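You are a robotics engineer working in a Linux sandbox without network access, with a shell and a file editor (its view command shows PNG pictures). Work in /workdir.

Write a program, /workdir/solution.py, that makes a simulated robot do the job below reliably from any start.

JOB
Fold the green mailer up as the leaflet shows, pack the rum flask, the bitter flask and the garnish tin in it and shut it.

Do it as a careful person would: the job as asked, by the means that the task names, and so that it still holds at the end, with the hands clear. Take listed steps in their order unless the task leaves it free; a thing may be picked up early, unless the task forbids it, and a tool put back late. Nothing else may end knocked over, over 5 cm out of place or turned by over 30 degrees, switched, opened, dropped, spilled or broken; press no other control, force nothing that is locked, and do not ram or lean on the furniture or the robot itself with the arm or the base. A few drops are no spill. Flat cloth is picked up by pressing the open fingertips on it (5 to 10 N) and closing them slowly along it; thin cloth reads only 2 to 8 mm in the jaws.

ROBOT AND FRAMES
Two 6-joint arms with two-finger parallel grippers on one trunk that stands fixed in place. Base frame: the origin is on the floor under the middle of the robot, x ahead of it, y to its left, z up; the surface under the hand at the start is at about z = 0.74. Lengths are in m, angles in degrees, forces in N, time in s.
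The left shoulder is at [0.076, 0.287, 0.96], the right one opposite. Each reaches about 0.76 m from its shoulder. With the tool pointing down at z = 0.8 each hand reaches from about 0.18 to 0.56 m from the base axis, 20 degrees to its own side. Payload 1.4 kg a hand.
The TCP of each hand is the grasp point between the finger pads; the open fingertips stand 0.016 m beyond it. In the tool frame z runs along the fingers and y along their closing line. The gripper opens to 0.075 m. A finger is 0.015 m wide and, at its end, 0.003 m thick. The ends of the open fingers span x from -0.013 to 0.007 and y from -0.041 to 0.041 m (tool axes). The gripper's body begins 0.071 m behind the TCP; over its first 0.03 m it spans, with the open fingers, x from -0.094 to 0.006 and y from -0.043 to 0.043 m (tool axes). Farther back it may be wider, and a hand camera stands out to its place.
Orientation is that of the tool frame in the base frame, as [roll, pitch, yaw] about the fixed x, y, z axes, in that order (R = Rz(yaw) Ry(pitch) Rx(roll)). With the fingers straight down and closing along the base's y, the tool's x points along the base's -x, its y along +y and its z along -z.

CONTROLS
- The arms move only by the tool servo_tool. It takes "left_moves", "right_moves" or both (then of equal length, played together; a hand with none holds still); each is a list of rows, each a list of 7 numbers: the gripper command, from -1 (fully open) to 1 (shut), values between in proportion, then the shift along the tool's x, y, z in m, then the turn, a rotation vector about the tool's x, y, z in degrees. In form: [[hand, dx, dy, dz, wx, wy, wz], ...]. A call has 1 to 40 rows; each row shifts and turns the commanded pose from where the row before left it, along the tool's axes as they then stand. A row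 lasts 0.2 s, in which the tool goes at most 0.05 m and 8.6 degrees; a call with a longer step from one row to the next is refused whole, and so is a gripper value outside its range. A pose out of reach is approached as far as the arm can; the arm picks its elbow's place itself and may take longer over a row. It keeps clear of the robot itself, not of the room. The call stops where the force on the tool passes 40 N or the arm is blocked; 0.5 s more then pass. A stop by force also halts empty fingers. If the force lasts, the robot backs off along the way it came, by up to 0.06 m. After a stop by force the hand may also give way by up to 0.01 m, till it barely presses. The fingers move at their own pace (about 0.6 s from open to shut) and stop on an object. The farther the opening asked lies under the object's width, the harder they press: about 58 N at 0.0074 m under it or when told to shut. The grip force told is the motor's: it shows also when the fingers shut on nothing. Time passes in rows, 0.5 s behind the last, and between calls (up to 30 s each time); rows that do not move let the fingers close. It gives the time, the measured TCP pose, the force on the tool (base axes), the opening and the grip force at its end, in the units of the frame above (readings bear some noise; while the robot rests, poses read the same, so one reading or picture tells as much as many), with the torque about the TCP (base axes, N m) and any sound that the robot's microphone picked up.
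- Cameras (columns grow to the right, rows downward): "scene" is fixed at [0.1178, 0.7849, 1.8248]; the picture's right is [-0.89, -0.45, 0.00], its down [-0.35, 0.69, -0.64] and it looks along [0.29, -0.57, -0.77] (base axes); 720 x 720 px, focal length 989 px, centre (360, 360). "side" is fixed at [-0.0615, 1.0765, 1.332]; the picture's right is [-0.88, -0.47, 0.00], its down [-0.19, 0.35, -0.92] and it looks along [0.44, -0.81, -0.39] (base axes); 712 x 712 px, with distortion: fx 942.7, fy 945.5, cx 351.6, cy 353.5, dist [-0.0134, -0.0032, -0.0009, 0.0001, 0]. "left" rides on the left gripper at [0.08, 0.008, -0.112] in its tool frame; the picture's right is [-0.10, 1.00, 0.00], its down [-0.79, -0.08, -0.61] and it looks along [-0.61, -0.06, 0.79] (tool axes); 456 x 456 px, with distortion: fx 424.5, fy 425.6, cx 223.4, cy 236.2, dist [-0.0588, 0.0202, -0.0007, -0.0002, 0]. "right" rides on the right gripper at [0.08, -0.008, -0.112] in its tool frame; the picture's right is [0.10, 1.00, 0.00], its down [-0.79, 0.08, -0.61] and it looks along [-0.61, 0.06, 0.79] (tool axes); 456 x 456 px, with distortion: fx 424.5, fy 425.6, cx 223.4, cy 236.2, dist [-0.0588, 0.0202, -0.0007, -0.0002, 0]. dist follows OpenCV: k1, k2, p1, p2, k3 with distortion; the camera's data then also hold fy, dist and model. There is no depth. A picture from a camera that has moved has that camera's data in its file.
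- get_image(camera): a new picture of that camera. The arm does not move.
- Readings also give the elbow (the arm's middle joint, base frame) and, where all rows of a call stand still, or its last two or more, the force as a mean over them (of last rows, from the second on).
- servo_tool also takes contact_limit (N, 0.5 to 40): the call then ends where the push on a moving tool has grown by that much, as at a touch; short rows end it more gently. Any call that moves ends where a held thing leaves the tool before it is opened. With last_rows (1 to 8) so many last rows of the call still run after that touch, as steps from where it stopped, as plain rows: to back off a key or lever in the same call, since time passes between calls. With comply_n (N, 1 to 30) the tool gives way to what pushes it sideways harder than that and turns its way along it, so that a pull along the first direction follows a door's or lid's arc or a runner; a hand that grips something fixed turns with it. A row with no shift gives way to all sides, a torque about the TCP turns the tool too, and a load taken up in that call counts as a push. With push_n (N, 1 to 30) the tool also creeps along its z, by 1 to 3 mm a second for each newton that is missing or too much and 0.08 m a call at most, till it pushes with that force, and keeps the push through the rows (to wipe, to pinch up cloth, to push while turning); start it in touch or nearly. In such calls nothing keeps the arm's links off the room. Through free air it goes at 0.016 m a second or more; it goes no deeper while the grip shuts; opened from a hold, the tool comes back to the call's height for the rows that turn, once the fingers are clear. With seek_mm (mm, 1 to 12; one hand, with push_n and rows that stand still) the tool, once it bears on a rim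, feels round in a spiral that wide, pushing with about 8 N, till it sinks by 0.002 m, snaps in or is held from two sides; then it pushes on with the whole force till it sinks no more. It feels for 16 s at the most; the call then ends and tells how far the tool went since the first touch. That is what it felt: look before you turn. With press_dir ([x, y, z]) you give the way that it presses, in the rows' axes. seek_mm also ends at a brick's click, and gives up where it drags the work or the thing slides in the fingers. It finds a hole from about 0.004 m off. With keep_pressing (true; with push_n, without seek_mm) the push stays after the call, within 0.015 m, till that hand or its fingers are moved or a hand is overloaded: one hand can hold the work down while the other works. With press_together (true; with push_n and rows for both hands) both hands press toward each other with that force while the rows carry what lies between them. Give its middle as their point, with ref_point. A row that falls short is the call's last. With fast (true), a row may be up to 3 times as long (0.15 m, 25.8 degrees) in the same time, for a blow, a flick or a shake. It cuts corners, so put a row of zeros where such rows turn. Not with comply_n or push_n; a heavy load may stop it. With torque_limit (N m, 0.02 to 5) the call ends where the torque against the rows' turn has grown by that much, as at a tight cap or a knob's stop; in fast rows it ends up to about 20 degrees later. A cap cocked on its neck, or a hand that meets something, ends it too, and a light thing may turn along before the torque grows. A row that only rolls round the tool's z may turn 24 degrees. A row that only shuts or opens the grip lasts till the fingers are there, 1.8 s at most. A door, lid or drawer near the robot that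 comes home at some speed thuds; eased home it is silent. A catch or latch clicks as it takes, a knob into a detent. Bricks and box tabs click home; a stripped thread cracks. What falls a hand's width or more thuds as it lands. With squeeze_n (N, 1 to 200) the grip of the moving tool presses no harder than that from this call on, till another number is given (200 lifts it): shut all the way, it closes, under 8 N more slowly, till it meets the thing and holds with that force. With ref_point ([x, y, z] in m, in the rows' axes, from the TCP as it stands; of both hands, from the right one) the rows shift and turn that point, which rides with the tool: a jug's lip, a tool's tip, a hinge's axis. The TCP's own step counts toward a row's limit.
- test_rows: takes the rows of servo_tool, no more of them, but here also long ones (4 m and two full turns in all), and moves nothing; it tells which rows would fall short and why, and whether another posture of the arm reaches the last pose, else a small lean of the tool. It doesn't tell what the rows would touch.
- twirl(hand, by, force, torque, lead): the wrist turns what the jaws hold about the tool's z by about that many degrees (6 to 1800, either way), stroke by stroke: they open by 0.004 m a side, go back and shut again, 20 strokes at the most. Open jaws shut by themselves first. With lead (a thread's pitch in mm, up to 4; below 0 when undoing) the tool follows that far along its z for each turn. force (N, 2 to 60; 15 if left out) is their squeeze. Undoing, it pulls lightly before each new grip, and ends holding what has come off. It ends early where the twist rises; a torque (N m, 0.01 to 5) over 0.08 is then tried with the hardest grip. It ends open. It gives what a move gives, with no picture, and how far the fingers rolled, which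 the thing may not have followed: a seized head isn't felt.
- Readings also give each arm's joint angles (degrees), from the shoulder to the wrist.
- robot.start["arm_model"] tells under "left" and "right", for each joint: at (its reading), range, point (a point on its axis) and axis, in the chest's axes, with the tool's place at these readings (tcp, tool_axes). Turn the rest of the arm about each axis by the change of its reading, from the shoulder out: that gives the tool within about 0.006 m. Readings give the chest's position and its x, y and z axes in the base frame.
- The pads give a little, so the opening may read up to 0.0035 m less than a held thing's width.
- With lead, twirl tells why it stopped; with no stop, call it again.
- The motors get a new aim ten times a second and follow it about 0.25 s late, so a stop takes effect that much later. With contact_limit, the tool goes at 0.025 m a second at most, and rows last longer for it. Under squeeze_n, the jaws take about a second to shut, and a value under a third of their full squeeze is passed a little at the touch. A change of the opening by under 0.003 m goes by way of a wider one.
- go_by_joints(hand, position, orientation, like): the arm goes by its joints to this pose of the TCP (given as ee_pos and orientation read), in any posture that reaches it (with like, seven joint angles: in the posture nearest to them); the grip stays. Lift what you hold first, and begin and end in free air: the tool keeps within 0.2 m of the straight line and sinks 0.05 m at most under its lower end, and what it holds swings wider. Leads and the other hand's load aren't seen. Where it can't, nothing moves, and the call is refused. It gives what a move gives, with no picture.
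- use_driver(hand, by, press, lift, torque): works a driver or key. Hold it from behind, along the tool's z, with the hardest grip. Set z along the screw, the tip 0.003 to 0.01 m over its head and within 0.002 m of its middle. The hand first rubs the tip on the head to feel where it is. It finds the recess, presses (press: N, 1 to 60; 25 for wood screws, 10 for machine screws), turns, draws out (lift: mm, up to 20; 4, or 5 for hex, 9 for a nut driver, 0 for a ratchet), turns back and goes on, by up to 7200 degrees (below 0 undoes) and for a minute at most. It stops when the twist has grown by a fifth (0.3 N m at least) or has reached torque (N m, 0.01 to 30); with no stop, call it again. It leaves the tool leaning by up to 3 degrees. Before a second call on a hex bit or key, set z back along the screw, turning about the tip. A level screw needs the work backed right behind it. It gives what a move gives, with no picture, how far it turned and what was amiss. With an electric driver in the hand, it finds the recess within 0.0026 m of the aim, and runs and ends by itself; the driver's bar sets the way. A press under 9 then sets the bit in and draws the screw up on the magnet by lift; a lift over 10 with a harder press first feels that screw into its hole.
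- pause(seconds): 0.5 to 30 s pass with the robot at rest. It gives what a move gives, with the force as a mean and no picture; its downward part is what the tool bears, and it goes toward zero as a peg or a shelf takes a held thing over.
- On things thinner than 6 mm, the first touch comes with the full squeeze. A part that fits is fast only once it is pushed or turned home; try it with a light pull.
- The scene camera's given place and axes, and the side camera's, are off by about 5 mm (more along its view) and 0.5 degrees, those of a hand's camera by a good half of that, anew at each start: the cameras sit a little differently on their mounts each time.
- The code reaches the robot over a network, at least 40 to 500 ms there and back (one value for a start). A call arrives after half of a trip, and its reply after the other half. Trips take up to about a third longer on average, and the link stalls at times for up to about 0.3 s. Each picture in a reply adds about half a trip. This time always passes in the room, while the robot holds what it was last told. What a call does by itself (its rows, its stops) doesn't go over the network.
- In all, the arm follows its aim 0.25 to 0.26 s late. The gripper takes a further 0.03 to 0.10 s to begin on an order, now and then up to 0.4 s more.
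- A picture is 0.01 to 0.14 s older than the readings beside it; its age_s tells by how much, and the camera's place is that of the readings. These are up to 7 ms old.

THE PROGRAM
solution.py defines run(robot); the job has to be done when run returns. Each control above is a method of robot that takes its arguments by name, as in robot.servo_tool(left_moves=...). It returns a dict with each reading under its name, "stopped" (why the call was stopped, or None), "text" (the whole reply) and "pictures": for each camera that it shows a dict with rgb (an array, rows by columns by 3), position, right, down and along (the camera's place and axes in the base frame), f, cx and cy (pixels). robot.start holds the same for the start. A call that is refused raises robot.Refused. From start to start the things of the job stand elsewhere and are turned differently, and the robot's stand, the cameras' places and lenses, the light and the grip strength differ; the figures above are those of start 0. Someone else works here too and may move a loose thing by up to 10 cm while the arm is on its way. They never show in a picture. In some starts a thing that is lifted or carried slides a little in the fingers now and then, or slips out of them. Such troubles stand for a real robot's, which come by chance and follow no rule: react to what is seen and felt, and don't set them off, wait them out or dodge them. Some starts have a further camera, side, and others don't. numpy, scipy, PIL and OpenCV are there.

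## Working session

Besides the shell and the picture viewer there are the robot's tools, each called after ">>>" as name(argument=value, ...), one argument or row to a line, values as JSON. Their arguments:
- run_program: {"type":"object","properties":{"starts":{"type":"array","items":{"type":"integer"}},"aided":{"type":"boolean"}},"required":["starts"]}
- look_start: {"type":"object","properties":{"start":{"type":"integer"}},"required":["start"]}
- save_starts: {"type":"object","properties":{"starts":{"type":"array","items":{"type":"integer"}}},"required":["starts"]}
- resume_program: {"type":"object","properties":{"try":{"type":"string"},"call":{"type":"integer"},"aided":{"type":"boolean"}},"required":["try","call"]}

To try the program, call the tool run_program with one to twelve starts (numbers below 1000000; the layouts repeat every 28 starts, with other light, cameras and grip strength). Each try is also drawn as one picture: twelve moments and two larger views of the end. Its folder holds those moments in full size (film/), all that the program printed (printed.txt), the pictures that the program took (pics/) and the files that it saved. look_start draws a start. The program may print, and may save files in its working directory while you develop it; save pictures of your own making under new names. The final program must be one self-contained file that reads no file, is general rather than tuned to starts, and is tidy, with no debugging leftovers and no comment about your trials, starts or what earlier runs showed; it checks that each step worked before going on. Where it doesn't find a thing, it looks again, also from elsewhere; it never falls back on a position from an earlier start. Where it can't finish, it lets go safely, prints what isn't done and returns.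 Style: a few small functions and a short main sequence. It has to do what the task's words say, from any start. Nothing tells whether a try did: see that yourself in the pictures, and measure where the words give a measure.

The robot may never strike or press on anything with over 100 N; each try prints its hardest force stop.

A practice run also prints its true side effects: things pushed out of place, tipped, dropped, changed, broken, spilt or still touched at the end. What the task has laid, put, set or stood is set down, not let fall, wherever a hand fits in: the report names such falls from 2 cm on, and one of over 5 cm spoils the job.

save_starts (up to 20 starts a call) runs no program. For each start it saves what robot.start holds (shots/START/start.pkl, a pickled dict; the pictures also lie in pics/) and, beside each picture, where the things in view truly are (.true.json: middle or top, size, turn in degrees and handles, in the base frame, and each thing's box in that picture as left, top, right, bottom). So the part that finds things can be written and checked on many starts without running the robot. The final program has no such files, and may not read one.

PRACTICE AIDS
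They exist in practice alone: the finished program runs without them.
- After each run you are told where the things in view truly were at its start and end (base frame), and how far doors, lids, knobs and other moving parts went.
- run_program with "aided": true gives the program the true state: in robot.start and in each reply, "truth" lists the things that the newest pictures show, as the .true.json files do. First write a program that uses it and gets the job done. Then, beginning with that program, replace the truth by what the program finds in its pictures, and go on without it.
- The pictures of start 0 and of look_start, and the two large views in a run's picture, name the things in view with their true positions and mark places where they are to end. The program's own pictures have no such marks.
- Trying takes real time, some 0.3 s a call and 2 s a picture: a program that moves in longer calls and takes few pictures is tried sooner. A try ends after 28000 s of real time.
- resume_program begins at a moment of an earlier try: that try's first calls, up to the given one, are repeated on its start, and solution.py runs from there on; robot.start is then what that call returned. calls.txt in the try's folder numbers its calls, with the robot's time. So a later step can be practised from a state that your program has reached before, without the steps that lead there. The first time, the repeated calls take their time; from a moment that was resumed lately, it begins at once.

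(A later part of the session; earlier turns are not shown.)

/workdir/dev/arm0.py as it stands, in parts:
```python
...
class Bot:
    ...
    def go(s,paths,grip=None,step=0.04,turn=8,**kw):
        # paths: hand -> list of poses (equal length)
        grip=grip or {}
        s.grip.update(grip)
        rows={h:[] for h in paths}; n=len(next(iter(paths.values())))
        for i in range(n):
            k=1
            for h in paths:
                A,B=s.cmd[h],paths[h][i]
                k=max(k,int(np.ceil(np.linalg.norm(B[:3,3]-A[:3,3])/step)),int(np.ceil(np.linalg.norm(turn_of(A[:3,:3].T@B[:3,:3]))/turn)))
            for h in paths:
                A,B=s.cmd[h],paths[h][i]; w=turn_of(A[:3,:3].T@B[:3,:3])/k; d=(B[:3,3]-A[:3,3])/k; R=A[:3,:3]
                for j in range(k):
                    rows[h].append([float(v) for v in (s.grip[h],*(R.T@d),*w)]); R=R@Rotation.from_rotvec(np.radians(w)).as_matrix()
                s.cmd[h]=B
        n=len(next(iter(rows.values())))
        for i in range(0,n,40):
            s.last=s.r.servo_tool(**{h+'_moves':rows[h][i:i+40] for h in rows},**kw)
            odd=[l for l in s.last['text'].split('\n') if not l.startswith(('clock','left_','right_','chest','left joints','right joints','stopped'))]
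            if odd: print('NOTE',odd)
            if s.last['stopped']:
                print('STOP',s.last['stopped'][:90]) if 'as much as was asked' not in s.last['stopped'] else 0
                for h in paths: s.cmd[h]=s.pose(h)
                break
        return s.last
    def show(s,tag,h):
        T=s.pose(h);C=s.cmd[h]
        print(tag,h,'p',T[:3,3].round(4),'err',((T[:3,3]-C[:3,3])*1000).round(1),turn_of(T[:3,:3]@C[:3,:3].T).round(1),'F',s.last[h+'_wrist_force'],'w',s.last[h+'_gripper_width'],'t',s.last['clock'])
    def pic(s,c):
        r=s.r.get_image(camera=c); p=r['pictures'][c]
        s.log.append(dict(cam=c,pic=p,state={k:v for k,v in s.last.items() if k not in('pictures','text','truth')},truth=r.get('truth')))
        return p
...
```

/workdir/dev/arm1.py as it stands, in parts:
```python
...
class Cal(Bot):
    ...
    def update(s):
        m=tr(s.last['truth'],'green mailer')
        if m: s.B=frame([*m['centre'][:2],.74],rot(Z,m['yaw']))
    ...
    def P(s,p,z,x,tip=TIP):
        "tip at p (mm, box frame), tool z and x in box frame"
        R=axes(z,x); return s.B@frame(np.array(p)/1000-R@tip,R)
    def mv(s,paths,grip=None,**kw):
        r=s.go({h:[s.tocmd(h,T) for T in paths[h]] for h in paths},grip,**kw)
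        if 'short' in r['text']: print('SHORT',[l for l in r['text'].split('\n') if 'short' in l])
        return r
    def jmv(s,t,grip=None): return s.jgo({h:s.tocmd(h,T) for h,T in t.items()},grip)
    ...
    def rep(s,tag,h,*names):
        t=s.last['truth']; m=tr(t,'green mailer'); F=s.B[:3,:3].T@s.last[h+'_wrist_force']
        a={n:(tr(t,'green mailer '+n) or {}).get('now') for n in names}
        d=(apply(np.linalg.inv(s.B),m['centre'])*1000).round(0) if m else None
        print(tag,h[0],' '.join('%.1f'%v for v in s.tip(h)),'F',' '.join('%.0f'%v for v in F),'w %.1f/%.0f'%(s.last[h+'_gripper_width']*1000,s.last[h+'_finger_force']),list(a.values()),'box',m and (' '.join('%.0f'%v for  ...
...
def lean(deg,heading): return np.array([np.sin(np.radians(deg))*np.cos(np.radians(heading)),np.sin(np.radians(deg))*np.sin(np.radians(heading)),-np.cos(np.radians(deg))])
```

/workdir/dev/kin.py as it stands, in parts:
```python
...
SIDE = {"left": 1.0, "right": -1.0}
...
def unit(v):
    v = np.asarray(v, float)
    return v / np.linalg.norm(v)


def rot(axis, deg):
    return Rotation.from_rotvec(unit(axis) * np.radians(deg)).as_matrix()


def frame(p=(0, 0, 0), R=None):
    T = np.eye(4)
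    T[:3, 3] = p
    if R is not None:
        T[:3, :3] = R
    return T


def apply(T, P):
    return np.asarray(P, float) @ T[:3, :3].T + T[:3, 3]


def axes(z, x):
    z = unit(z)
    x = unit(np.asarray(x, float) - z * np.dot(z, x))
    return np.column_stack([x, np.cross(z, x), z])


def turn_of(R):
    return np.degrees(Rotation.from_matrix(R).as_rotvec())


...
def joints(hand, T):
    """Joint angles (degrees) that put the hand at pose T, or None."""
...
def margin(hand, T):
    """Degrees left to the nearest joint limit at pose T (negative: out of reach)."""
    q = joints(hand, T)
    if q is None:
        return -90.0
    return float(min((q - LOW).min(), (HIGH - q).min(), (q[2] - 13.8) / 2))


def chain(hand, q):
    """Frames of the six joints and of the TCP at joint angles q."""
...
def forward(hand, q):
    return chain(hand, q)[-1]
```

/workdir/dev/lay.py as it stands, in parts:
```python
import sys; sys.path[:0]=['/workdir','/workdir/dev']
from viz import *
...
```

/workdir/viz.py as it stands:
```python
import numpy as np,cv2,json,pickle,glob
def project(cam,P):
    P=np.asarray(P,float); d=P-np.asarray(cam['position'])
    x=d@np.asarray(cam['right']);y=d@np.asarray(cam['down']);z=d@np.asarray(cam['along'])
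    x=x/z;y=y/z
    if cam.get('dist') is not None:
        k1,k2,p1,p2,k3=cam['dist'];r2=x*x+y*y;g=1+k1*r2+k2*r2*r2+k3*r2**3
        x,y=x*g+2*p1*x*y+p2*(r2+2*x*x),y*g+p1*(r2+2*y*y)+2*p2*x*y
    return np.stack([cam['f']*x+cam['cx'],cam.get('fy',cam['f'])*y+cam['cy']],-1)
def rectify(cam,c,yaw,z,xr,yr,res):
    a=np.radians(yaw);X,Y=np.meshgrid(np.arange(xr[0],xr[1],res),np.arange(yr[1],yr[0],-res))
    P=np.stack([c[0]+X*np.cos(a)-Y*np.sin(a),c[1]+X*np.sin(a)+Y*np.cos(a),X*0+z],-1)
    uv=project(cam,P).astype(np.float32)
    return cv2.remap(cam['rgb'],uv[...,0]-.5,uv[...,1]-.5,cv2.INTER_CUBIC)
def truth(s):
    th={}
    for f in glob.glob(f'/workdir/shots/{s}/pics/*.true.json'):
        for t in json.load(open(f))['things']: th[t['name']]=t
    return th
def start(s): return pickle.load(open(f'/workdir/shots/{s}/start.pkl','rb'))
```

```bash
cd /workdir; grep -v NOTE runs/016_start26/printed.txt | head -26; python3 -c "
import cv2,glob,numpy as np
im=cv2.imread('start0/pics/000_side.png');print(im.shape)
f=sorted(glob.glob('runs/016_start26/pics/*_side.png'));im=cv2.imread(f[0])
src=np.float32([[0,200],[228,160],[298,335],[78,426]]);M=cv2.getPerspectiveTransform(src,np.float32([[30,0],[1000,0],[1000,800],[0,800]]))
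cv2.imwrite('/tmp/a.png',cv2.warpPerspective(im,M,(1000,800),flags=cv2.INTER_CUBIC))"
```

```text
pin l -79.4 -85.2 -3.1 F -3 2 27 w 74.7/0 [0.0] box ('0 -0 2', -97.0, 0)
sq l -76.4 -85.1 -3.3 F -6 1 26 w 66.8/10 [0.0] box ('-1 -1 2', -97.0, 0)
rot-10 l -76.7 -85.5 -3.2 F -2 2 27 w 65.8/6 [14.9] box ('-1 -1 2', -97.0, 0)
rot-20 l -77.7 -84.8 -3.7 F 1 2 27 w 64.3/9 [29.4] box ('-1 -1 2', -97.0, 0)
rot-30 l -80.4 -85.0 -4.8 F 5 4 19 w 56.5/0 [15.1] box ('0 -1 2', -97.0, 0)
back l -73.1 -86.8 -3.2 F 1 2 30 w 29.2/0 [-0.2] box ('-2 -1 2', -97.0, 0)
up l -78.4 -83.4 54.1 F 1 -0 -2 w 75.0/0 [8.2] box ('-8 -3 2', -98.0, 0)
pin l -79.4 -86.0 -3.1 F -3 1 28 w 74.6/0 [8.2] box ('0 0 2', -98.0, 0)
sq l -76.4 -86.8 -3.3 F -4 1 28 w 67.1/10 [8.2] box ('-1 -0 2', -98.0, 0)
rot-10 l -76.9 -86.6 -3.4 F -1 1 28 w 64.3/11 [23.8] box ('-1 -0 2', -98.0, 0)
rot-20 l -77.7 -85.9 -4.0 F 2 2 27 w 62.5/6 [38.0] box ('-1 -1 2', -98.0, 0)
rot-30 l -80.5 -85.7 -4.7 F 4 1 22 w 56.3/3 [49.2] box ('0 -1 2', -98.0, 0)
back l -81.5 -88.6 -3.3 F -6 4 30 w 51.5/11 [12.0] box ('0 -1 2', -98.0, 0)
up l -79.5 -83.6 54.3 F -1 4 -2 w 74.8/0 [16.1] box ('3 -1 2', -97.0, 0)
pin l -80.1 -86.8 -3.2 F -4 2 28 w 74.3/0 [16.1] box ('-0 0 2', -97.0, 0)
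sq l -76.3 -86.6 -3.1 F -4 2 28 w 65.1/12 [16.1] box ('-1 -0 2', -97.0, 0)
rot-10 l -75.7 -86.8 -3.9 F 0 4 29 w 63.5/10 [32.1] box ('-1 -0 2', -97.0, 0)
rot-20 l -76.8 -86.2 -4.1 F 2 1 26 w 60.9/7 [46.8] box ('-1 -0 2', -97.0, 0)
rot-30 l -80.3 -86.4 -5.5 F 5 3 21 w 53.3/4 [58.3] box ('-0 0 2', -97.0, 0)
back l -81.0 -90.1 -4.3 F -6 4 31 w 47.8/10 [21.3] box ('1 0 2', -97.0, 0)
up l -78.8 -84.6 53.8 F 1 3 -2 w 74.5/0 [19.6] box ('3 0 2', -96.0, 0)
STOP stopped in row 6 (left hand): the force on the tool passed its limit at 40 N (the readings
at l -123.8 -87.9 14.7 F -2 1 -2 w 29.5/0 [19.6] box ('0 0 2', -96.0, 0)
shut l -120.7 -85.7 12.8 F -0 -2 0 w 2.1/53 [25.3] box ('4 2 2', -96.0, 0)
fold60 l -107.7 -84.1 26.4 F -0 3 2 w 2.1/53 [59.0] box ('5 4 1', -96.0, 0)
   T [-0.05, -0.09, 0.02]
(712, 712, 3)
```

View /tmp/a.png

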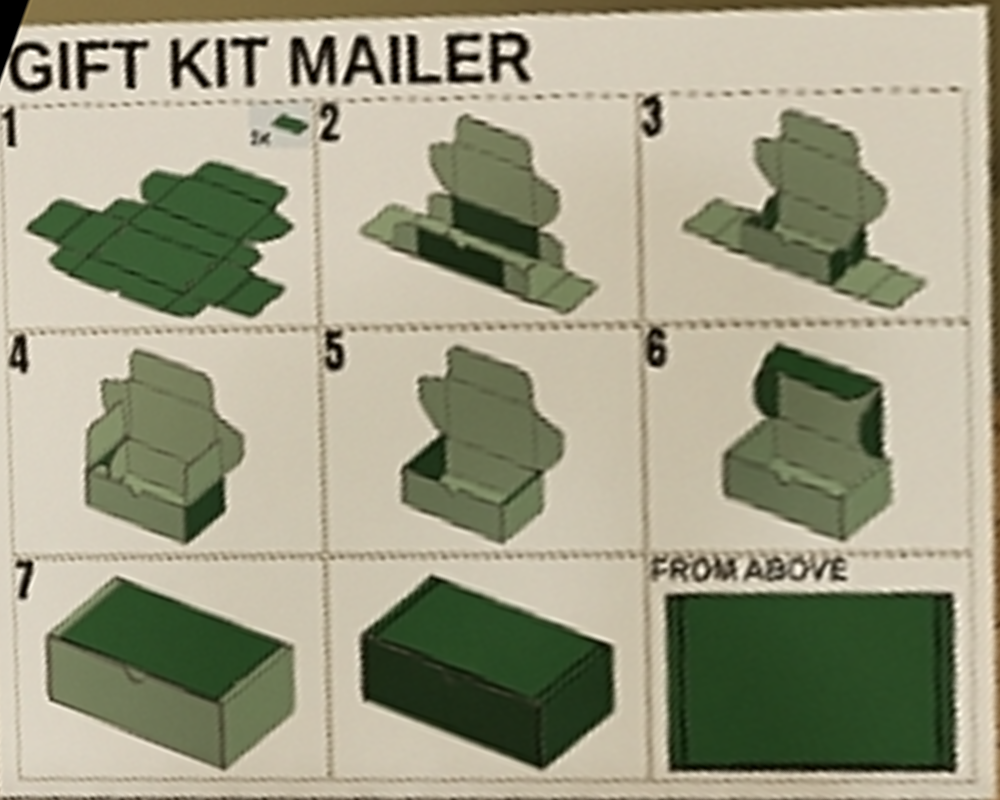

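```bash
cd /workdir; sed -i "s/'right joints','stopped'))/'right joints','stop','left hand out','right hand out'))/" dev/arm0.py; tail -3 runs/016_start26/calls.txt | cut -c1-200; cat > solution.py <<'E'
import sys; sys.path[:0]=['/workdir/dev']
from arm1 import *
G=lambda w:1-2*w/75
def run(robot):
    b=Cal(robot); b.dz['left']=.001
    xl=[0,-1,0]; W='left front ear'
    arc=lambda a,r,y=-85,o=0:[-95-r*np.cos(np.radians(a))-o*np.sin(np.radians(a)),y,1.4+r*np.sin(np.radians(a))-o*np.cos(np.radians(a))]
    b.mv({'left':[b.P([-95,-85,90],lean(20,0),xl)]})
    zr,xr=lean(25,170),[0,-1,0]
    b.jmv({'right':b.P([50,-20,80],zr,xr)},{'right':1})
    b.mv({'right':[b.P([50,-20,10],zr,xr)]});b.mv({'right':[b.P([50,-20,-12],zr,xr)]},step=.004); b.rep('hold','right')
    Q=lambda a,t=20,r=38:b.P(arc(a,r,o=3.5),lean(t,0),xl)
    b.mv({'left':[b.P([-150,-85,90],lean(20,0),xl)]},{'left':1})
    b.mv({'left':[Q(45)]})
    for a in (80,100,120,140,160,170,180,190):
        b.mv({'left':[Q(a-10),Q(a),Q(a),Q(a),Q(a)]},step=.008); b.rep('a%d'%a,'left',W); b.show('','left')
    b.pic('side')
    for a in (170,160,140,120,100,80,60):
        b.mv({'left':[Q(a+10),Q(a),Q(a),Q(a),Q(a)]},step=.008); b.rep('b%d'%a,'left',W)
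    for hold in (1,1,30):
        b.mv({'left':[Q(a) for a in range(70,191,15)]},step=.008); b.last=robot.pause(seconds=hold); b.rep('held %d'%hold,'left',W)
        b.mv({'left':[Q(a) for a in range(180,59,-15)]},step=.008); b.rep('free','left',W)
    b.last=robot.pause(seconds=30); b.rep('wait','left',W)
E
```

```text
55 115.8 s pause
56 117.5 s servo_tool
57 133.2 s pause
```

>>> resume_program(
  try="016_start26",
  call=57,
  aided=true,
)

```text
start 26: the program ran to its end; ended at 254 s after 32 calls; force stops 0; side effects: gift box is still touched; picture: runs/017_start26/film.png
truly, at the start (base frame, m): green mailer middle [0.434, 0.072, 0.741], turned -97.0 degrees; rum flask middle [0.603, -0.36, 0.76], turned 101.0 degrees; green mailer inside top [0.437, 0.071, 0.743], turned -97.0 degrees; bitter flask middle [0.585, -0.27, 0.76], turned 97.0 degrees; garnish tin middle [0.567, -0.18, 0.759], turned 104.0 degrees; green mailer front wall middle [0.346, 0.082, 0.741], turned to 0.0 degrees (shut 90.0, open 0.0); green mailer right front ear middle [0.334, -0.038, 0.741], turned to -0.0 degrees (shut 90.0, open 0.0); green mailer left front ear middle [0.361, 0.201, 0.741], turned to -0.0 degrees (shut 90.0, open 0.0); green mailer right outer wall middle [0.419, -0.058, 0.741], turned to -0.0 degrees (shut 90.0, open 0.0); green mailer right wall top middle [0.415, -0.092, 0.741], turned to 0.0 degrees (shut 90.0, open 0.0); green mailer right inner wall middle [0.411, -0.126, 0.741], turned to 0.0 degrees (shut 90.0, open 0.0); green mailer left outer wall middle [0.448, 0.201, 0.741], turned to -0.0 degrees (shut 90.0, open 0.0); green mailer back wall middle [0.521, 0.062, 0.741], turned to -0.0 degrees (shut 90.0, open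 0.0); green mailer right back ear middle [0.506, -0.057, 0.741], turned to 0.0 degrees (shut 90.0, open 0.0); green mailer left wall top middle [0.452, 0.235, 0.741], turned to 0.0 degrees (shut 90.0, open 0.0); green mailer left inner wall middle [0.456, 0.269, 0.741], turned to 0.0 degrees (shut 90.0, open 0.0)
truly, at the end (base frame, m): green mailer middle [0.429, 0.062, 0.741], turned -94.0 degrees; rum flask middle [0.603, -0.36, 0.76], turned 101.0 degrees; green mailer inside top [0.433, 0.062, 0.743], turned -94.0 degrees; bitter flask middle [0.585, -0.27, 0.76], turned 97.0 degrees; garnish tin middle [0.567, -0.18, 0.759], turned 104.0 degrees; green mailer left front ear middle [0.349, 0.157, 0.766], turned to 103.7 degrees (shut 90.0, open 0.0); green mailer right outer wall middle [0.42, -0.068, 0.742], turned to 0.0 degrees (shut 90.0, open 0.0); green mailer front wall middle [0.342, 0.068, 0.741], turned to 0.0 degrees (shut 90.0, open 0.0); green mailer right front ear middle [0.335, -0.051, 0.742], turned to 0.2 degrees (shut 90.0, open 0.0); green mailer left outer wall middle [0.439, 0.192, 0.742], turned to 0.0 degrees (shut 90.0, open 0.0); green mailer left wall top middle [0.441, 0.227, 0.742], turned to -0.0 degrees (shut 90.0, open 0.0); green mailer right wall top middle [0.418, -0.102, 0.742], turned to 0.0 degrees (shut 90.0, open 0.0); green mailer right back ear middle [0.507, -0.064, 0.742], turned to 0.6 degrees (shut 90.0, open 0.0); green mailer back wall middle [0.517, 0.056, 0.742], turned to 0.0 degrees (shut 90.0, open 0.0); green mailer left inner wall middle [0.443, 0.261, 0.742], turned to -0.0 degrees (shut 90.0, open 0.0); green mailer right inner wall middle [0.415, -0.137, 0.742], turned to 0.0 degrees (shut 90.0, open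 0.0)
truly, parts that move: green mailer front wall turns from 90 (shut) to 0 (open) degrees: 0 at the start, -0.3 to 0.5 on the way, 0 at the end; green mailer right front ear turns from 90 (shut) to 0 (open) degrees: -0 at the start, -0 to 0.3 on the way, 0.2 at the end; green mailer left front ear turns from 90 (shut) to 0 (open) degrees: -0 at the start, -0.2 to 172 on the way, 103.7 at the end; green mailer right outer wall turns from 90 (shut) to 0 (open) degrees: -0 at the start, -0 to 0.6 on the way, 0 at the end; green mailer right wall top turns from 90 (shut) to 0 (open) degrees: 0 at the start, 0 to 0.1 on the way, 0 at the end; green mailer right inner wall turns from 90 (shut) to 0 (open) degrees: 0 at the start, 0 to 0.1 on the way, 0 at the end; green mailer left outer wall turns from 90 (shut) to 0 (open) degrees: -0 at the start, -0.1 to 0.2 on the way, 0 at the end; green mailer back wall turns from 90 (shut) to 0 (open) degrees: -0 at the start, -0.1 to 0.3 on the way, 0 at the end
84.9 37.1 F -0 -0 -2 w 0.4/41 [79.7] box ('0 0 1', -94.0, 0)
 left p [0.3538 0.1732 0.7958] err [ 0.1  0.1 -1.1] [-0.4 -0.1 -0.1] F [-0.4, 0.1, -2.2] w 0.0004 t 141.2
a100 l -91.9 -84.9 38.7 F -0 1 0 w 0.4/41 [98.3] box ('0 0 1', -94.0, 0)
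 left p [0.3528 0.1601 0.7974] err [ 0.1  0.1 -0.7] [-0.3 -0.1 -0.3] F [0.9, 0.0, 0.5] w 0.0004 t 142.9
a120 l -79.8 -85.3 35.6 F -1 -4 -0 w 0.4/41 [115.7] box ('0 0 1', -94.0, 0)
 left p [0.3516 0.1481 0.7944] err [-0.2  0.8 -0.4] [-0.2  0.  -0.3] F [-3.7, 1.7, -0.1] w 0.0004 t 144.6
a140 l -69.0 -85.5 28.8 F -1 -0 1 w 0.4/41 [133.5] box ('0 0 1', -94.0, 0)
 left p [0.3506 0.1374 0.7876] err [-0.4  1.   0.3] [-0.2 -0.1 -0.3] F [-0.3, 0.8, 0.8] w 0.0004 t 146.3
a160 l -61.1 -85.7 18.4 F -2 0 2 w 0.4/41 [152.3] box ('0 0 1', -94.0, 0)
 left p [0.3499 0.1295 0.7773] err [-0.6  0.7  0.7] [-0.3 -0.  -0.2] F [0.5, 1.5, 1.6] w 0.0004 t 147.9
a170 l -58.8 -85.5 12.6 F -1 -3 2 w 0.4/41 [161.8] box ('0 0 1', -94.0, 0)
 left p [0.3499 0.1272 0.7715] err [-0.5  0.7  1.1] [-0.3  0.1 -0.2] F [-2.9, 1.5, 2.1] w 0.0004 t 149.6
a180 l -57.2 -85.6 6.0 F -1 -1 2 w 0.4/41 [172.0] box ('0 0 1', -94.0, 0)
 left p [0.3498 0.1256 0.7649] err [-0.5  0.3  1.1] [-0.3  0.2 -0.2] F [-0.8, 1.1, 1.7] w 0.0004 t 151.3
a190 l -56.7 -86.4 4.5 F -4 -1 16 w 0.4/41 [172.0] box ('0 0 1', -94.0, 0)
 left p [0.3491 0.1253 0.7634] err [-1.2 -0.   6.2] [-0.6  0.7 -0.1] F [-1.1, 4.3, 15.8] w 0.0004 t 153.0
b170 l -57.1 -85.2 10.8 F -1 0 -1 w 0.4/41 [165.3] box ('0 0 1', -94.0, 0)
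b160 l -59.2 -85.3 16.8 F 1 2 -2 w 0.4/41 [156.8] box ('-1 -0 1', -94.0, 0)
b140 l -67.0 -85.0 27.7 F 0 -0 -0 w 0.4/41 [139.3] box ('-1 -0 1', -94.0, 0)
b120 l -78.1 -84.7 34.3 F 1 2 -1 w 0.4/41 [121.3] box ('-1 -0 1', -94.0, 0)
b100 l -91.7 -84.5 38.3 F 1 1 -1 w 0.4/41 [101.7] box ('-1 -0 1', -94.0, 0)
b80 l -105.0 -84.4 37.4 F 0 2 -1 w 0.4/40 [99.2] box ('-1 -0 1', -94.0, 0)
b60 l -117.3 -84.9 32.4 F 1 -1 2 w 0.4/41 [99.2] box ('-1 -0 1', -94.0, 0)
held 1 l -56.6 -86.2 4.7 F -5 -2 14 w 0.4/40 [172.0] box ('-1 -0 1', -94.0, 0)
free l -116.9 -84.1 32.0 F 0 -1 1 w 0.4/41 [102.1] box ('-1 -0 1', -94.0, 0)
held 1 l -56.5 -86.5 4.7 F -5 -1 16 w 0.4/41 [172.0] box ('-1 -0 1', -94.0, 0)
free l -117.6 -84.2 31.8 F -0 -0 1 w 0.4/41 [103.1] box ('-2 -0 1', -94.0, 0)
held 30 l -56.0 -86.4 4.5 F -6 2 16 w 0.4/41 [172.0] box ('-2 -0 1', -94.0, 0)
free l -117.3 -84.1 32.0 F -0 0 1 w 0.4/41 [103.8] box ('-2 -0 1', -94.0, 0)
wait l -117.7 -84.3 31.9 F -1 0 1 w 0.4/41 [103.7] box ('-3 -0 1', -94.0, 0)
```

```bash
cd /workdir; cat > dev/shape.py <<'E'
import numpy as np
from kin import *
def box(x,y,z,s=.008):
    g=[np.linspace(a,b,max(2,int(abs(b-a)/s)+2)) for a,b in (x,y,z)]
    P=np.stack(np.meshgrid(*g,indexing='ij'),-1).reshape(-1,3)
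    lo,hi=P.min(0),P.max(0); return P[((P==lo)|(P==hi)).any(1)]
def cyl(a,b,r,s=.012):
    a,b=np.array(a,float),np.array(b,float);z=unit(b-a);R=axes(z,X if abs(z[0])<.9 else Y)
    t=np.linspace(0,2*np.pi,max(6,int(6.3*r/s)),endpoint=False);c=np.c_[np.cos(t),np.sin(t),0*t]@R.T
    return np.vstack([a+(b-a)*u+c*r for u in np.linspace(0,1,max(2,int(np.linalg.norm(b-a)/s)+1))]+[a+c*r/2,b+c*r/2])
D=[0,11,23,34,45,55,62];WID=[10,24,35,45,60,79,95];TH=np.interp(D,[0,20,40,62],[2,5,11,20])
def fingers(w):
    P=[]
    for d in np.arange(0,62.1,3.1):
        wd,th=np.interp(d,D,WID),np.interp(d,D,TH)
        for x in np.linspace(7-wd,7,max(3,int(wd/6))):
            for s in(-1,1): P+=[(x,s*w*500,16-d),(x,s*min(43,w*500+th),16-d)]
    return np.array(P)/1000
def body(h):
    s=SIDE[h]
    return np.vstack([box((-.088,.006),(-.043,.043),(-.046,-.071)),cyl((-.044,0,-.071),(-.044,0,-.195),.03),cyl((-.014,0,-.125),(.08,.008*s,-.125),.006),box((.066,.098),(.008*s-.014,.008*s+.014),(-.104,-.135))])
BODY={h:body(h) for h in SIDE}
def links(h,q):
    F=chain(h,q)
    return np.vstack([apply(F[3],cyl((0,0,-.074),(.085,0,-.074),.03)),apply(F[3],cyl((0,-.035,0),(0,.035,0),.032)),apply(F[3],cyl((.06,0,-.074),(.03,0,0),.025)),apply(F[2],cyl((0,0,.06),(.245,0,.06),.03,.02)),apply(F[2],cyl((0,-.04,0),(0,.04,0),.045,.02)),apply(F[1],cyl((0,0,0),(0,0,.264),.035,.02))])
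E
cat > /tmp/ov.py <<'E'
import sys; sys.path[:0]=['/workdir','/workdir/dev']
from viz import *;from shape import *
from scipy.spatial.transform import Rotation
ims=[]
for s,c,h in((26,'side','right'),(3,'side','right'),(13,'side','left'),(12,'side','left')):
    d=start(s);cam=d['pictures'][c];T=frame(d[h+'_ee_pos'],Rotation.from_euler('xyz',d[h+'_orientation'],degrees=True).as_matrix())
    P=np.vstack([apply(T,fingers(.075)),apply(T,BODY[h]),links(h,joints(h,T))]);u=project(cam,P);m=project(cam,apply(T,[-.03,0,-.12]))
    A=np.float32([[1.4,0,200-m[0]*1.4],[0,1.4,230-m[1]*1.4]]);im=cv2.warpAffine(((cam['rgb'][...,::-1]/255.)**.6*255).astype(np.uint8),A,(400,460));a=im.copy()
    for p in u@A[:,:2].T+A[:,2]:
        if 0<p[0]<399 and 0<p[1]<459: a[int(p[1]),int(p[0])]=(0,255,0)
    ims.append(np.vstack([im,a]))
cv2.imwrite('/tmp/a.png',np.hstack(ims))
E
python3 /tmp/ov.py
```

```text
(no output)
```

View /tmp/a.png

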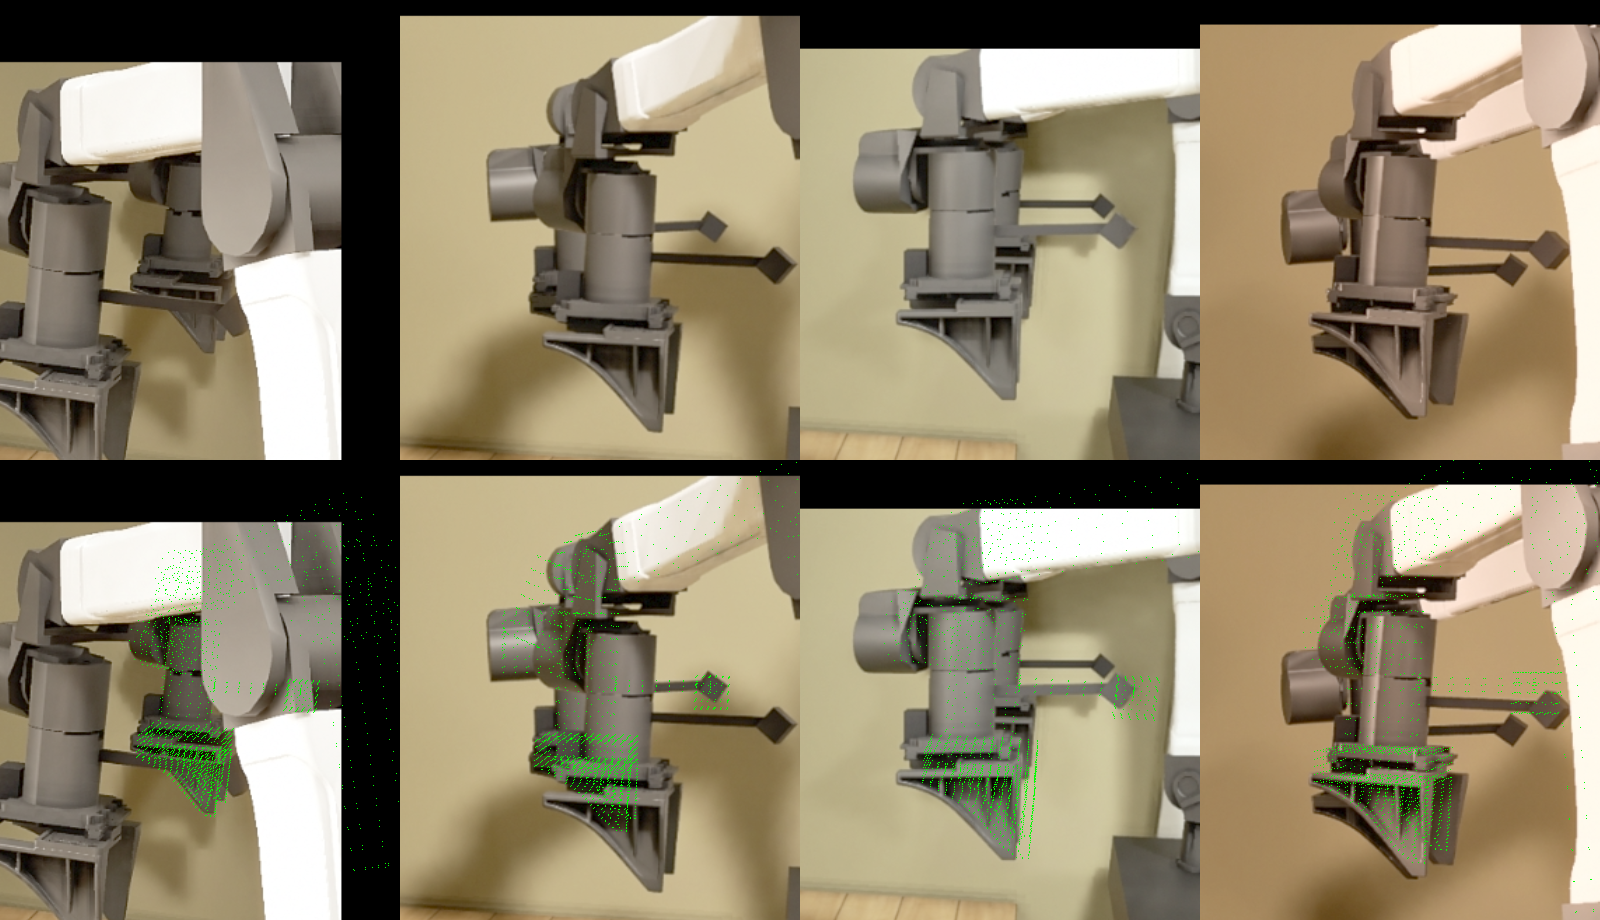

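```bash
cd /workdir; sed -i 's/s\*min(43,w\*500+th)/s*(w*500+th)/' dev/shape.py
cat > dev/model.py <<'E'
import numpy as np
from kin import *
TABLE, CARD = 0.74, 2.8


def make_panels():
    """name: (parent, point on the crease, outward direction, outline), in mm on the flat blank."""
    both = lambda half: half + [(-x, y) for x, y in half[::-1]]
    panels = {"base": (None, None, None, both([(98.2, -56.5), (98.2, 56.5)])),
              "front": ("base", (0, -56.5), -Y, both([(3, -109), (8, -112), (11, -119.4), (95, -119.4), (95, -56.5)])),
              "back": ("base", (0, 56.5), Y, both([(95, 56.5), (95, 119.5)])),
              "lid": ("back", (0, 119.5), Y, both([(87.2, 119.5), (87.2, 229.2)])),
              "flap": ("lid", (0, 229.2), Y,
                       both([(82.6, 229.2), (82.6, 265), (80, 274), (76.5, 279.4), (70.5, 283.6), (62, 285.8)]))}
    ear = [(95, 59.3), (147.8, 62.5), (147.8, 101.8), (123, 115.7), (95, 117.3)]
    wing = [(87.2, 122), (100.5, 125.1), (110.5, 130.9), (120.5, 139.6), (130.5, 151.6), (141.4, 168.5),
            (141.4, 203.8), (87.2, 222.8)]
    strip = lambda a, b, c, d: [(a, -c), (b, -d), (b, d), (a, c)]
    for s, side in ((-1, "left "), (1, "right ")):
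        for name, parent, x, outline in (("front ear", "front", 95, [(a, -b) for a, b in ear]),
                                         ("back ear", "back", 95, ear), ("wing", "lid", 87.2, wing),
                                         ("outer", "base", 98.2, strip(98.2, 161.3, 57.7, 57.7)),
                                         ("top", side + "outer", 161.3, strip(161.3, 168, 53.9, 53.9)),
                                         ("inner", side + "top", 168, strip(168, 229.6, 53.8, 50.8))):
            panels[side + name] = (parent, (s * x, 0), s * X, [(s * a, b) for a, b in outline])
    return panels


PANELS = make_panels()


def panel_frames(folds):
    """For each panel, the motion (mm) from its place on the flat blank to its place at these fold angles."""
    frames = {"base": frame((0, 0, CARD / 2))}
    for name, (parent, point, out, _) in PANELS.items():
        if parent:
            R, p = rot(np.cross(out, Z), folds.get(name, 0.0)), np.array([*point, 0])
            frames[name] = frames[parent] @ frame(p - R @ p, R)
    return frames
E
cat > dev/chk.py <<'E'
import cv2
from model import *
from shape import *
from scipy.spatial import cKDTree
def cloud(h,T,w):
    q=joints(h,T); f=fingers(w/1000)
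    parts={'tip':apply(T,f[f[:,2]>.004]),'fing':apply(T,f[f[:,2]<=.004]),'body':apply(T,BODY[h][BODY[h][:,0]<.02]),'cam':apply(T,BODY[h][BODY[h][:,0]>=.02])}
    if q is not None: parts['arm']=links(h,q)
    return parts
def pdist(P,poly):
    a=np.array(poly,float);b=np.roll(a,-1,0);d=b-a;p=P[:,None,:2]-a
    t=np.clip((p*d).sum(2)/(d*d).sum(1),0,1);e=np.linalg.norm(p-t[...,None]*d,axis=2).min(1)
    cr=((a[:,1]>P[:,1:2])!=(b[:,1]>P[:,1:2]))&(P[:,:1]<a[:,0]+(P[:,1:2]-a[:,1])*d[:,0]/(d[:,1]+1e-9))
    e[cr.sum(1)%2==1]=0
    return np.hypot(e,P[:,2])-1.4
def clear(h,T,w,B,folds,other=None,lim=8,skip=()):
    out=[];F=panel_frames(folds);C=cloud(h,T,w)
    for part,P in C.items():
        P=apply(np.linalg.inv(B),P)*1000
        if part!='tip':
            if P[:,2].min()<lim: out.append((P[:,2].min(),part,'table'))
        for n,(_,_,_,poly) in PANELS.items():
            if n in skip or (part=='tip' and n=='base'): continue
            d=pdist(apply(np.linalg.inv(F[n]),P),poly).min()
            if d<lim: out.append((d,part,n))
    if other:
        O=cloud(*other);tree=cKDTree(np.vstack(list(O.values())))
        for part,P in C.items():
            d=tree.query(P)[0].min()*1000
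            if d<lim+15: out.append((d,part,'HAND'))
    return ' '.join('%s/%s:%.0f'%(a,b.replace('left ','l').replace('right ','r').replace(' ',''),d) for d,a,b in sorted(out))
def draw(hands,B,folds,views=((0,0),(90,0),(0,89)),size=420,k=.85,c=(0,0,90)):
    ims=[]
    for az,el in views:
        im=np.full((size,size,3),255,np.uint8);R=rot(X,el)@rot(Z,-az)
        pr=lambda P:(((np.asarray(P)-c)@R.T)[:,[0,2]]*[k,-k]+size/2).astype(np.int32)
        for (h,T,w),col in zip(hands,((200,80,0),(0,0,200),(0,150,200),(150,0,150))):
            for P in cloud(h,T,w).values():
                u=pr(apply(np.linalg.inv(B),P)*1000);u=u[((u>=0)&(u<size)).all(1)];im[u[:,1],u[:,0]]=col
        for n,F in panel_frames(folds).items(): cv2.polylines(im,[pr(apply(F,np.c_[PANELS[n][3],np.zeros(len(PANELS[n][3]))]))],True,(0,130,0),1)
        ims.append(im)
    return np.hstack(ims)
E
cat > dev/core.py <<'E'
import numpy as np
from model import *
TIP = np.array([0.002, 0, 0.016])
OTHER = {"left": "right", "right": "left"}


def lean(x, y):
    """Direction from the fingertips to the wrist: leaning by so many degrees toward the box's x, then its y."""
    x, y = np.radians([x, y])
    return np.array([np.sin(x), np.cos(x) * np.sin(y), np.cos(x) * np.cos(y)])


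def hand_at(B, tip, back, camera, width=0.0, finger=None):
    """(TCP pose, opening) with the fingertips, or the one toward `finger`, at tip (mm) in the box frame B."""
    R = axes(-np.asarray(back, float), camera)
    side = 0 if finger is None else np.sign(R[:, 1] @ finger)
    return B @ frame(np.asarray(tip) / 1000 - R @ (TIP + Y * side * width / 2000), R), width


def on_panel(name, folds, x, y, under=0.0):
    """Where the flat blank's point (x, y) lies at these folds; `under` mm off the middle, to its underside."""
    return apply(panel_frames(folds)[name], (x, y, -under))


class Trouble(Exception):
    pass


class Arms:
    """Both arms: keeps the commanded poses and corrects them by each arm's measured joint offsets."""

    def __init__(self, robot):
        self.robot, self.last = robot, robot.start
        self.offsets = {h: np.zeros(6) for h in SIDE}
        self.sink = {h: 0.0 for h in SIDE}
        self.aim = {h: self.reading(h) for h in SIDE}
        self.grip = {h: min(75.0, self.width(h)) if self.last[h + "_finger_force"] < 5 else 0.0 for h in SIDE}

    def reading(self, hand):
        R = Rotation.from_euler("xyz", self.last[hand + "_orientation"], degrees=True).as_matrix()
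        return frame(self.last[hand + "_ee_pos"], R)

    def width(self, hand):
        return self.last[hand + "_gripper_width"] * 1000

    def to_aim(self, hand, T):
        T = frame(Z * self.sink[hand]) @ T
        if margin(hand, T) < 0:
            raise Trouble("the %s arm cannot reach a pose %s %s" % (hand, T[:3, 3].round(3), joints(hand, T)))
        return forward(hand, joints(hand, T) - self.offsets[hand])

    def from_aim(self, hand, T):
        return frame(-Z * self.sink[hand]) @ forward(hand, joints(hand, T) + self.offsets[hand])

    def pose(self, hand):
        return self.from_aim(hand, self.reading(hand))

    def tip(self, hand, B):
        return apply(np.linalg.inv(B) @ self.pose(hand), TIP) * 1000

    def move(self, paths, step=30, turn=8.0, settle=0, **options):
        """Plays paths {hand: [(pose, opening), ...]} together, at most step mm and turn degrees a row."""
        rows = {h: [] for h in paths}
        for stage in zip(*paths.values()):
            goals = {h: (self.to_aim(h, T), w) for h, (T, w) in zip(paths, stage)}
            steps = {h: (T[:3, 3] - self.aim[h][:3, 3], turn_of(self.aim[h][:3, :3].T @ T[:3, :3]))
                     for h, (T, _) in goals.items()}
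            n = 1 + int(max(max(np.linalg.norm(d) * 1000 / step, np.linalg.norm(w) / turn) for d, w in steps.values()))
            for h, (d, w) in steps.items():
                R, (T, width) = self.aim[h][:3, :3], goals[h]
                for opening in np.linspace(self.grip[h], width, n + 1)[1:]:
                    rows[h].append([float(v) for v in (np.clip(1 - opening / 37.5, -1, 1), *(R.T @ d / n), *(w / n))])
                    R = R @ Rotation.from_rotvec(w / n, degrees=True).as_matrix()
                self.aim[h], self.grip[h] = T, width
        for h in rows:
            rows[h] += [[rows[h][-1][0]] + [0.0] * 6] * settle
        for i in range(0, len(rows[h]), 40):
            self.last = self.robot.servo_tool(**{h + "_moves": rows[h][i:i + 40] for h in rows}, **options)
            if self.last["stopped"] or "short by" in self.last["text"]:
                print('STOP', self.last["stopped"], [l for l in self.last["text"].split('\n') if 'short by' in l])
                self.aim.update({h: self.reading(h) for h in rows})
                return False
        return True

    def travel(self, goals, **options):
        """Goes through free air to goals {hand: (pose, opening)}, by the joints."""
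        ends = {h: (joints(h, self.from_aim(h, self.aim[h])), joints(h, T)) for h, (T, _) in goals.items()}
        for h, (T, _) in goals.items():
            self.to_aim(h, T)
        n = 1 + int(max(abs(b - a).max() for a, b in ends.values()) / 5)
        return self.move({h: [(forward(h, a + (b - a) * t), goals[h][1]) for t in np.linspace(0, 1, n + 1)[1:]]
                          for h, (a, b) in ends.items()}, step=48, turn=8.4, **options)

    def jaws(self, hand, width, rows=3, **options):
        return self.move({hand: [(self.from_aim(hand, self.aim[hand]), width)]}, settle=rows, **options)
E
cat > dev/aid.py <<'E'
from core import *
OFF={26:{'left':np.array([0.38,0.37,-0.29,0.16,1.23,-0.99]),'right':np.array([-0.63,1.1,-1.71,2.22,-0.14,-0.96])}}
NAMES={'front':'front wall','back':'back wall','lid':'lid','flap':'tuck flap'}
for s in('left ','right '): NAMES.update({s+'front ear':s+'front ear',s+'back ear':s+'back ear',s+'wing':s+'lid wing',s+'outer':s+'outer wall',s+'top':s+'wall top',s+'inner':s+'inner wall'})
def things(A): return {t['name']:t for t in A.last['truth']}
def true_folds(A):
    t=things(A); return {k:t['green mailer '+v]['now'] for k,v in NAMES.items() if 'green mailer '+v in t}
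def true_box(A,full=False):
    t=things(A);f=true_folds(A);F=panel_frames(f);P=[];Q=[]
    if 'green mailer' in t: P.append([0,0,1.4]);Q.append(t['green mailer']['centre'])
    for n in f:
        par,pt,out,poly=PANELS[n];p=par
        while p!='base' and p in f: p=PANELS[p][0]
        if p!='base': continue
        poly=np.array(poly);P.append(apply(F[n],[*(poly.min(0)+poly.max(0))/2,0]));Q.append(t['green mailer '+NAMES[n]]['centre'])
    P=np.array(P)/1000;Q=np.array(Q);p,q=P-P.mean(0),Q-Q.mean(0)
    if full:
        R=Rotation.align_vectors(q,p)[0].as_matrix();return frame(Q.mean(0)-R@P.mean(0),R)
    R=rot(Z,np.degrees(np.arctan2((p[:,0]*q[:,1]-p[:,1]*q[:,0]).sum(),(p[:,:2]*q[:,:2]).sum())))
    return frame([*(Q.mean(0)-R@P.mean(0))[:2],TABLE],R)
def rep(A,B,tag,hands='',*names):
    f=true_folds(A);D=np.linalg.inv(B)@true_box(A,True);s=lambda v,k=0:' '.join('%.*f'%(k,x) for x in v);o=[tag]
    for h in SIDE:
        if h[0] in hands: o.append('%s[%s] e[%s] F[%s] w%.1f'%(h[0],s(A.tip(h,B)),s(B[:3,:3].T@(A.reading(h)-A.aim[h])[:3,3]*1000),s(B[:3,:3].T@A.last[h+'_wrist_force']),A.width(h)))
    print(*o,*['%s=%s'%(n.replace('left ','l').replace('right ','r'),f.get(n)) for n in names],'box[%s|%s]'%(s(D[:3,3]*1000),s(turn_of(D[:3,:3]),1)))
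def setup(robot,s=26):
    A=Arms(robot);A.offsets=OFF[s];A.sink={'left':.001,'right':.001};return A
def snap(A,c='side'): A.robot.get_image(camera=c)
E
cat > solution.py <<'E'
import sys; sys.path[:0]=['/workdir/dev']
from aid import *
def run(robot):
    A=setup(robot);B=true_box(A)
    P=lambda B,z:hand_at(B,(0,0,z),Z,-Y,75)
    A.travel({'right':(frame((.3,-.25,.95),axes(-Z,-X)),0),'left':P(B,60)})
    A.move({'left':[P(B,10)]});A.move({'left':[P(B,-4)]},step=4,settle=3);rep(A,B,'press','l')
    for d in(10,30,50):
        A.move({'left':[P(B@frame((-d/1000,0,0)),-4)]},step=4,settle=3);rep(A,B,'left%d'%d,'l')
    for d in(40,20,0):
        A.move({'left':[P(B@frame((-d/1000,0,0)),-4)]},step=4,settle=3);rep(A,B,'back%d'%d,'l')
    for d in(10,30,0,-10):
        A.move({'left':[P(B@frame(R=rot(Z,d)),-4)]},turn=4,settle=3);rep(A,B,'turn%d'%d,'l')
    A.move({'left':[P(B,-10)]},step=4,settle=3);rep(A,B,'press','l')
    for d in(10,30,50,40,20,0):
        A.move({'left':[P(B@frame((0,-d/1000,0)),-10)]},step=4,settle=3);rep(A,B,'front%d'%d,'l')
    A.move({'left':[P(B,0)]},step=4,settle=3);rep(A,B,'light','l')
    for d in(20,40,0):
        A.move({'left':[P(B@frame((-d/1000,0,0),rot(Z,d/2)),0)]},step=8,settle=3);rep(A,B,'both%d'%d,'l')
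    A.move({'left':[P(B,50)]});rep(A,B,'up','l')
    # how near may the wrist come to the robot's stand
    for y in(.3,.15,0):
      o=[]
      for el in(25,35,45):
        for x in np.arange(.24,.45,.02):
            T=hand_at(frame((x,y,TABLE)),(0,0,20),lean(el-90,0),Y)[0]
            if margin('left',T)<0: continue
            a,b=joints('left',A.aim['left']),joints('left',T);rows=[];C=A.aim['left']
            for t in np.linspace(0,1,9)[1:]:
                N=forward('left',a+(b-a)*t);D=np.linalg.inv(C)@N;rows.append([-1,*map(float,D[:3,3]),*map(float,turn_of(D[:3,:3]))]);C=N
            r=robot.test_rows(left_moves=rows)['text']
            if 'body' not in r: o.append((el,round(x,2),joints('left',T).round().tolist(),chain('left',b)[3][:3,3].round(3).tolist()));break
      print(y,o)
    print(r)
E
```

```text
(no output)
```

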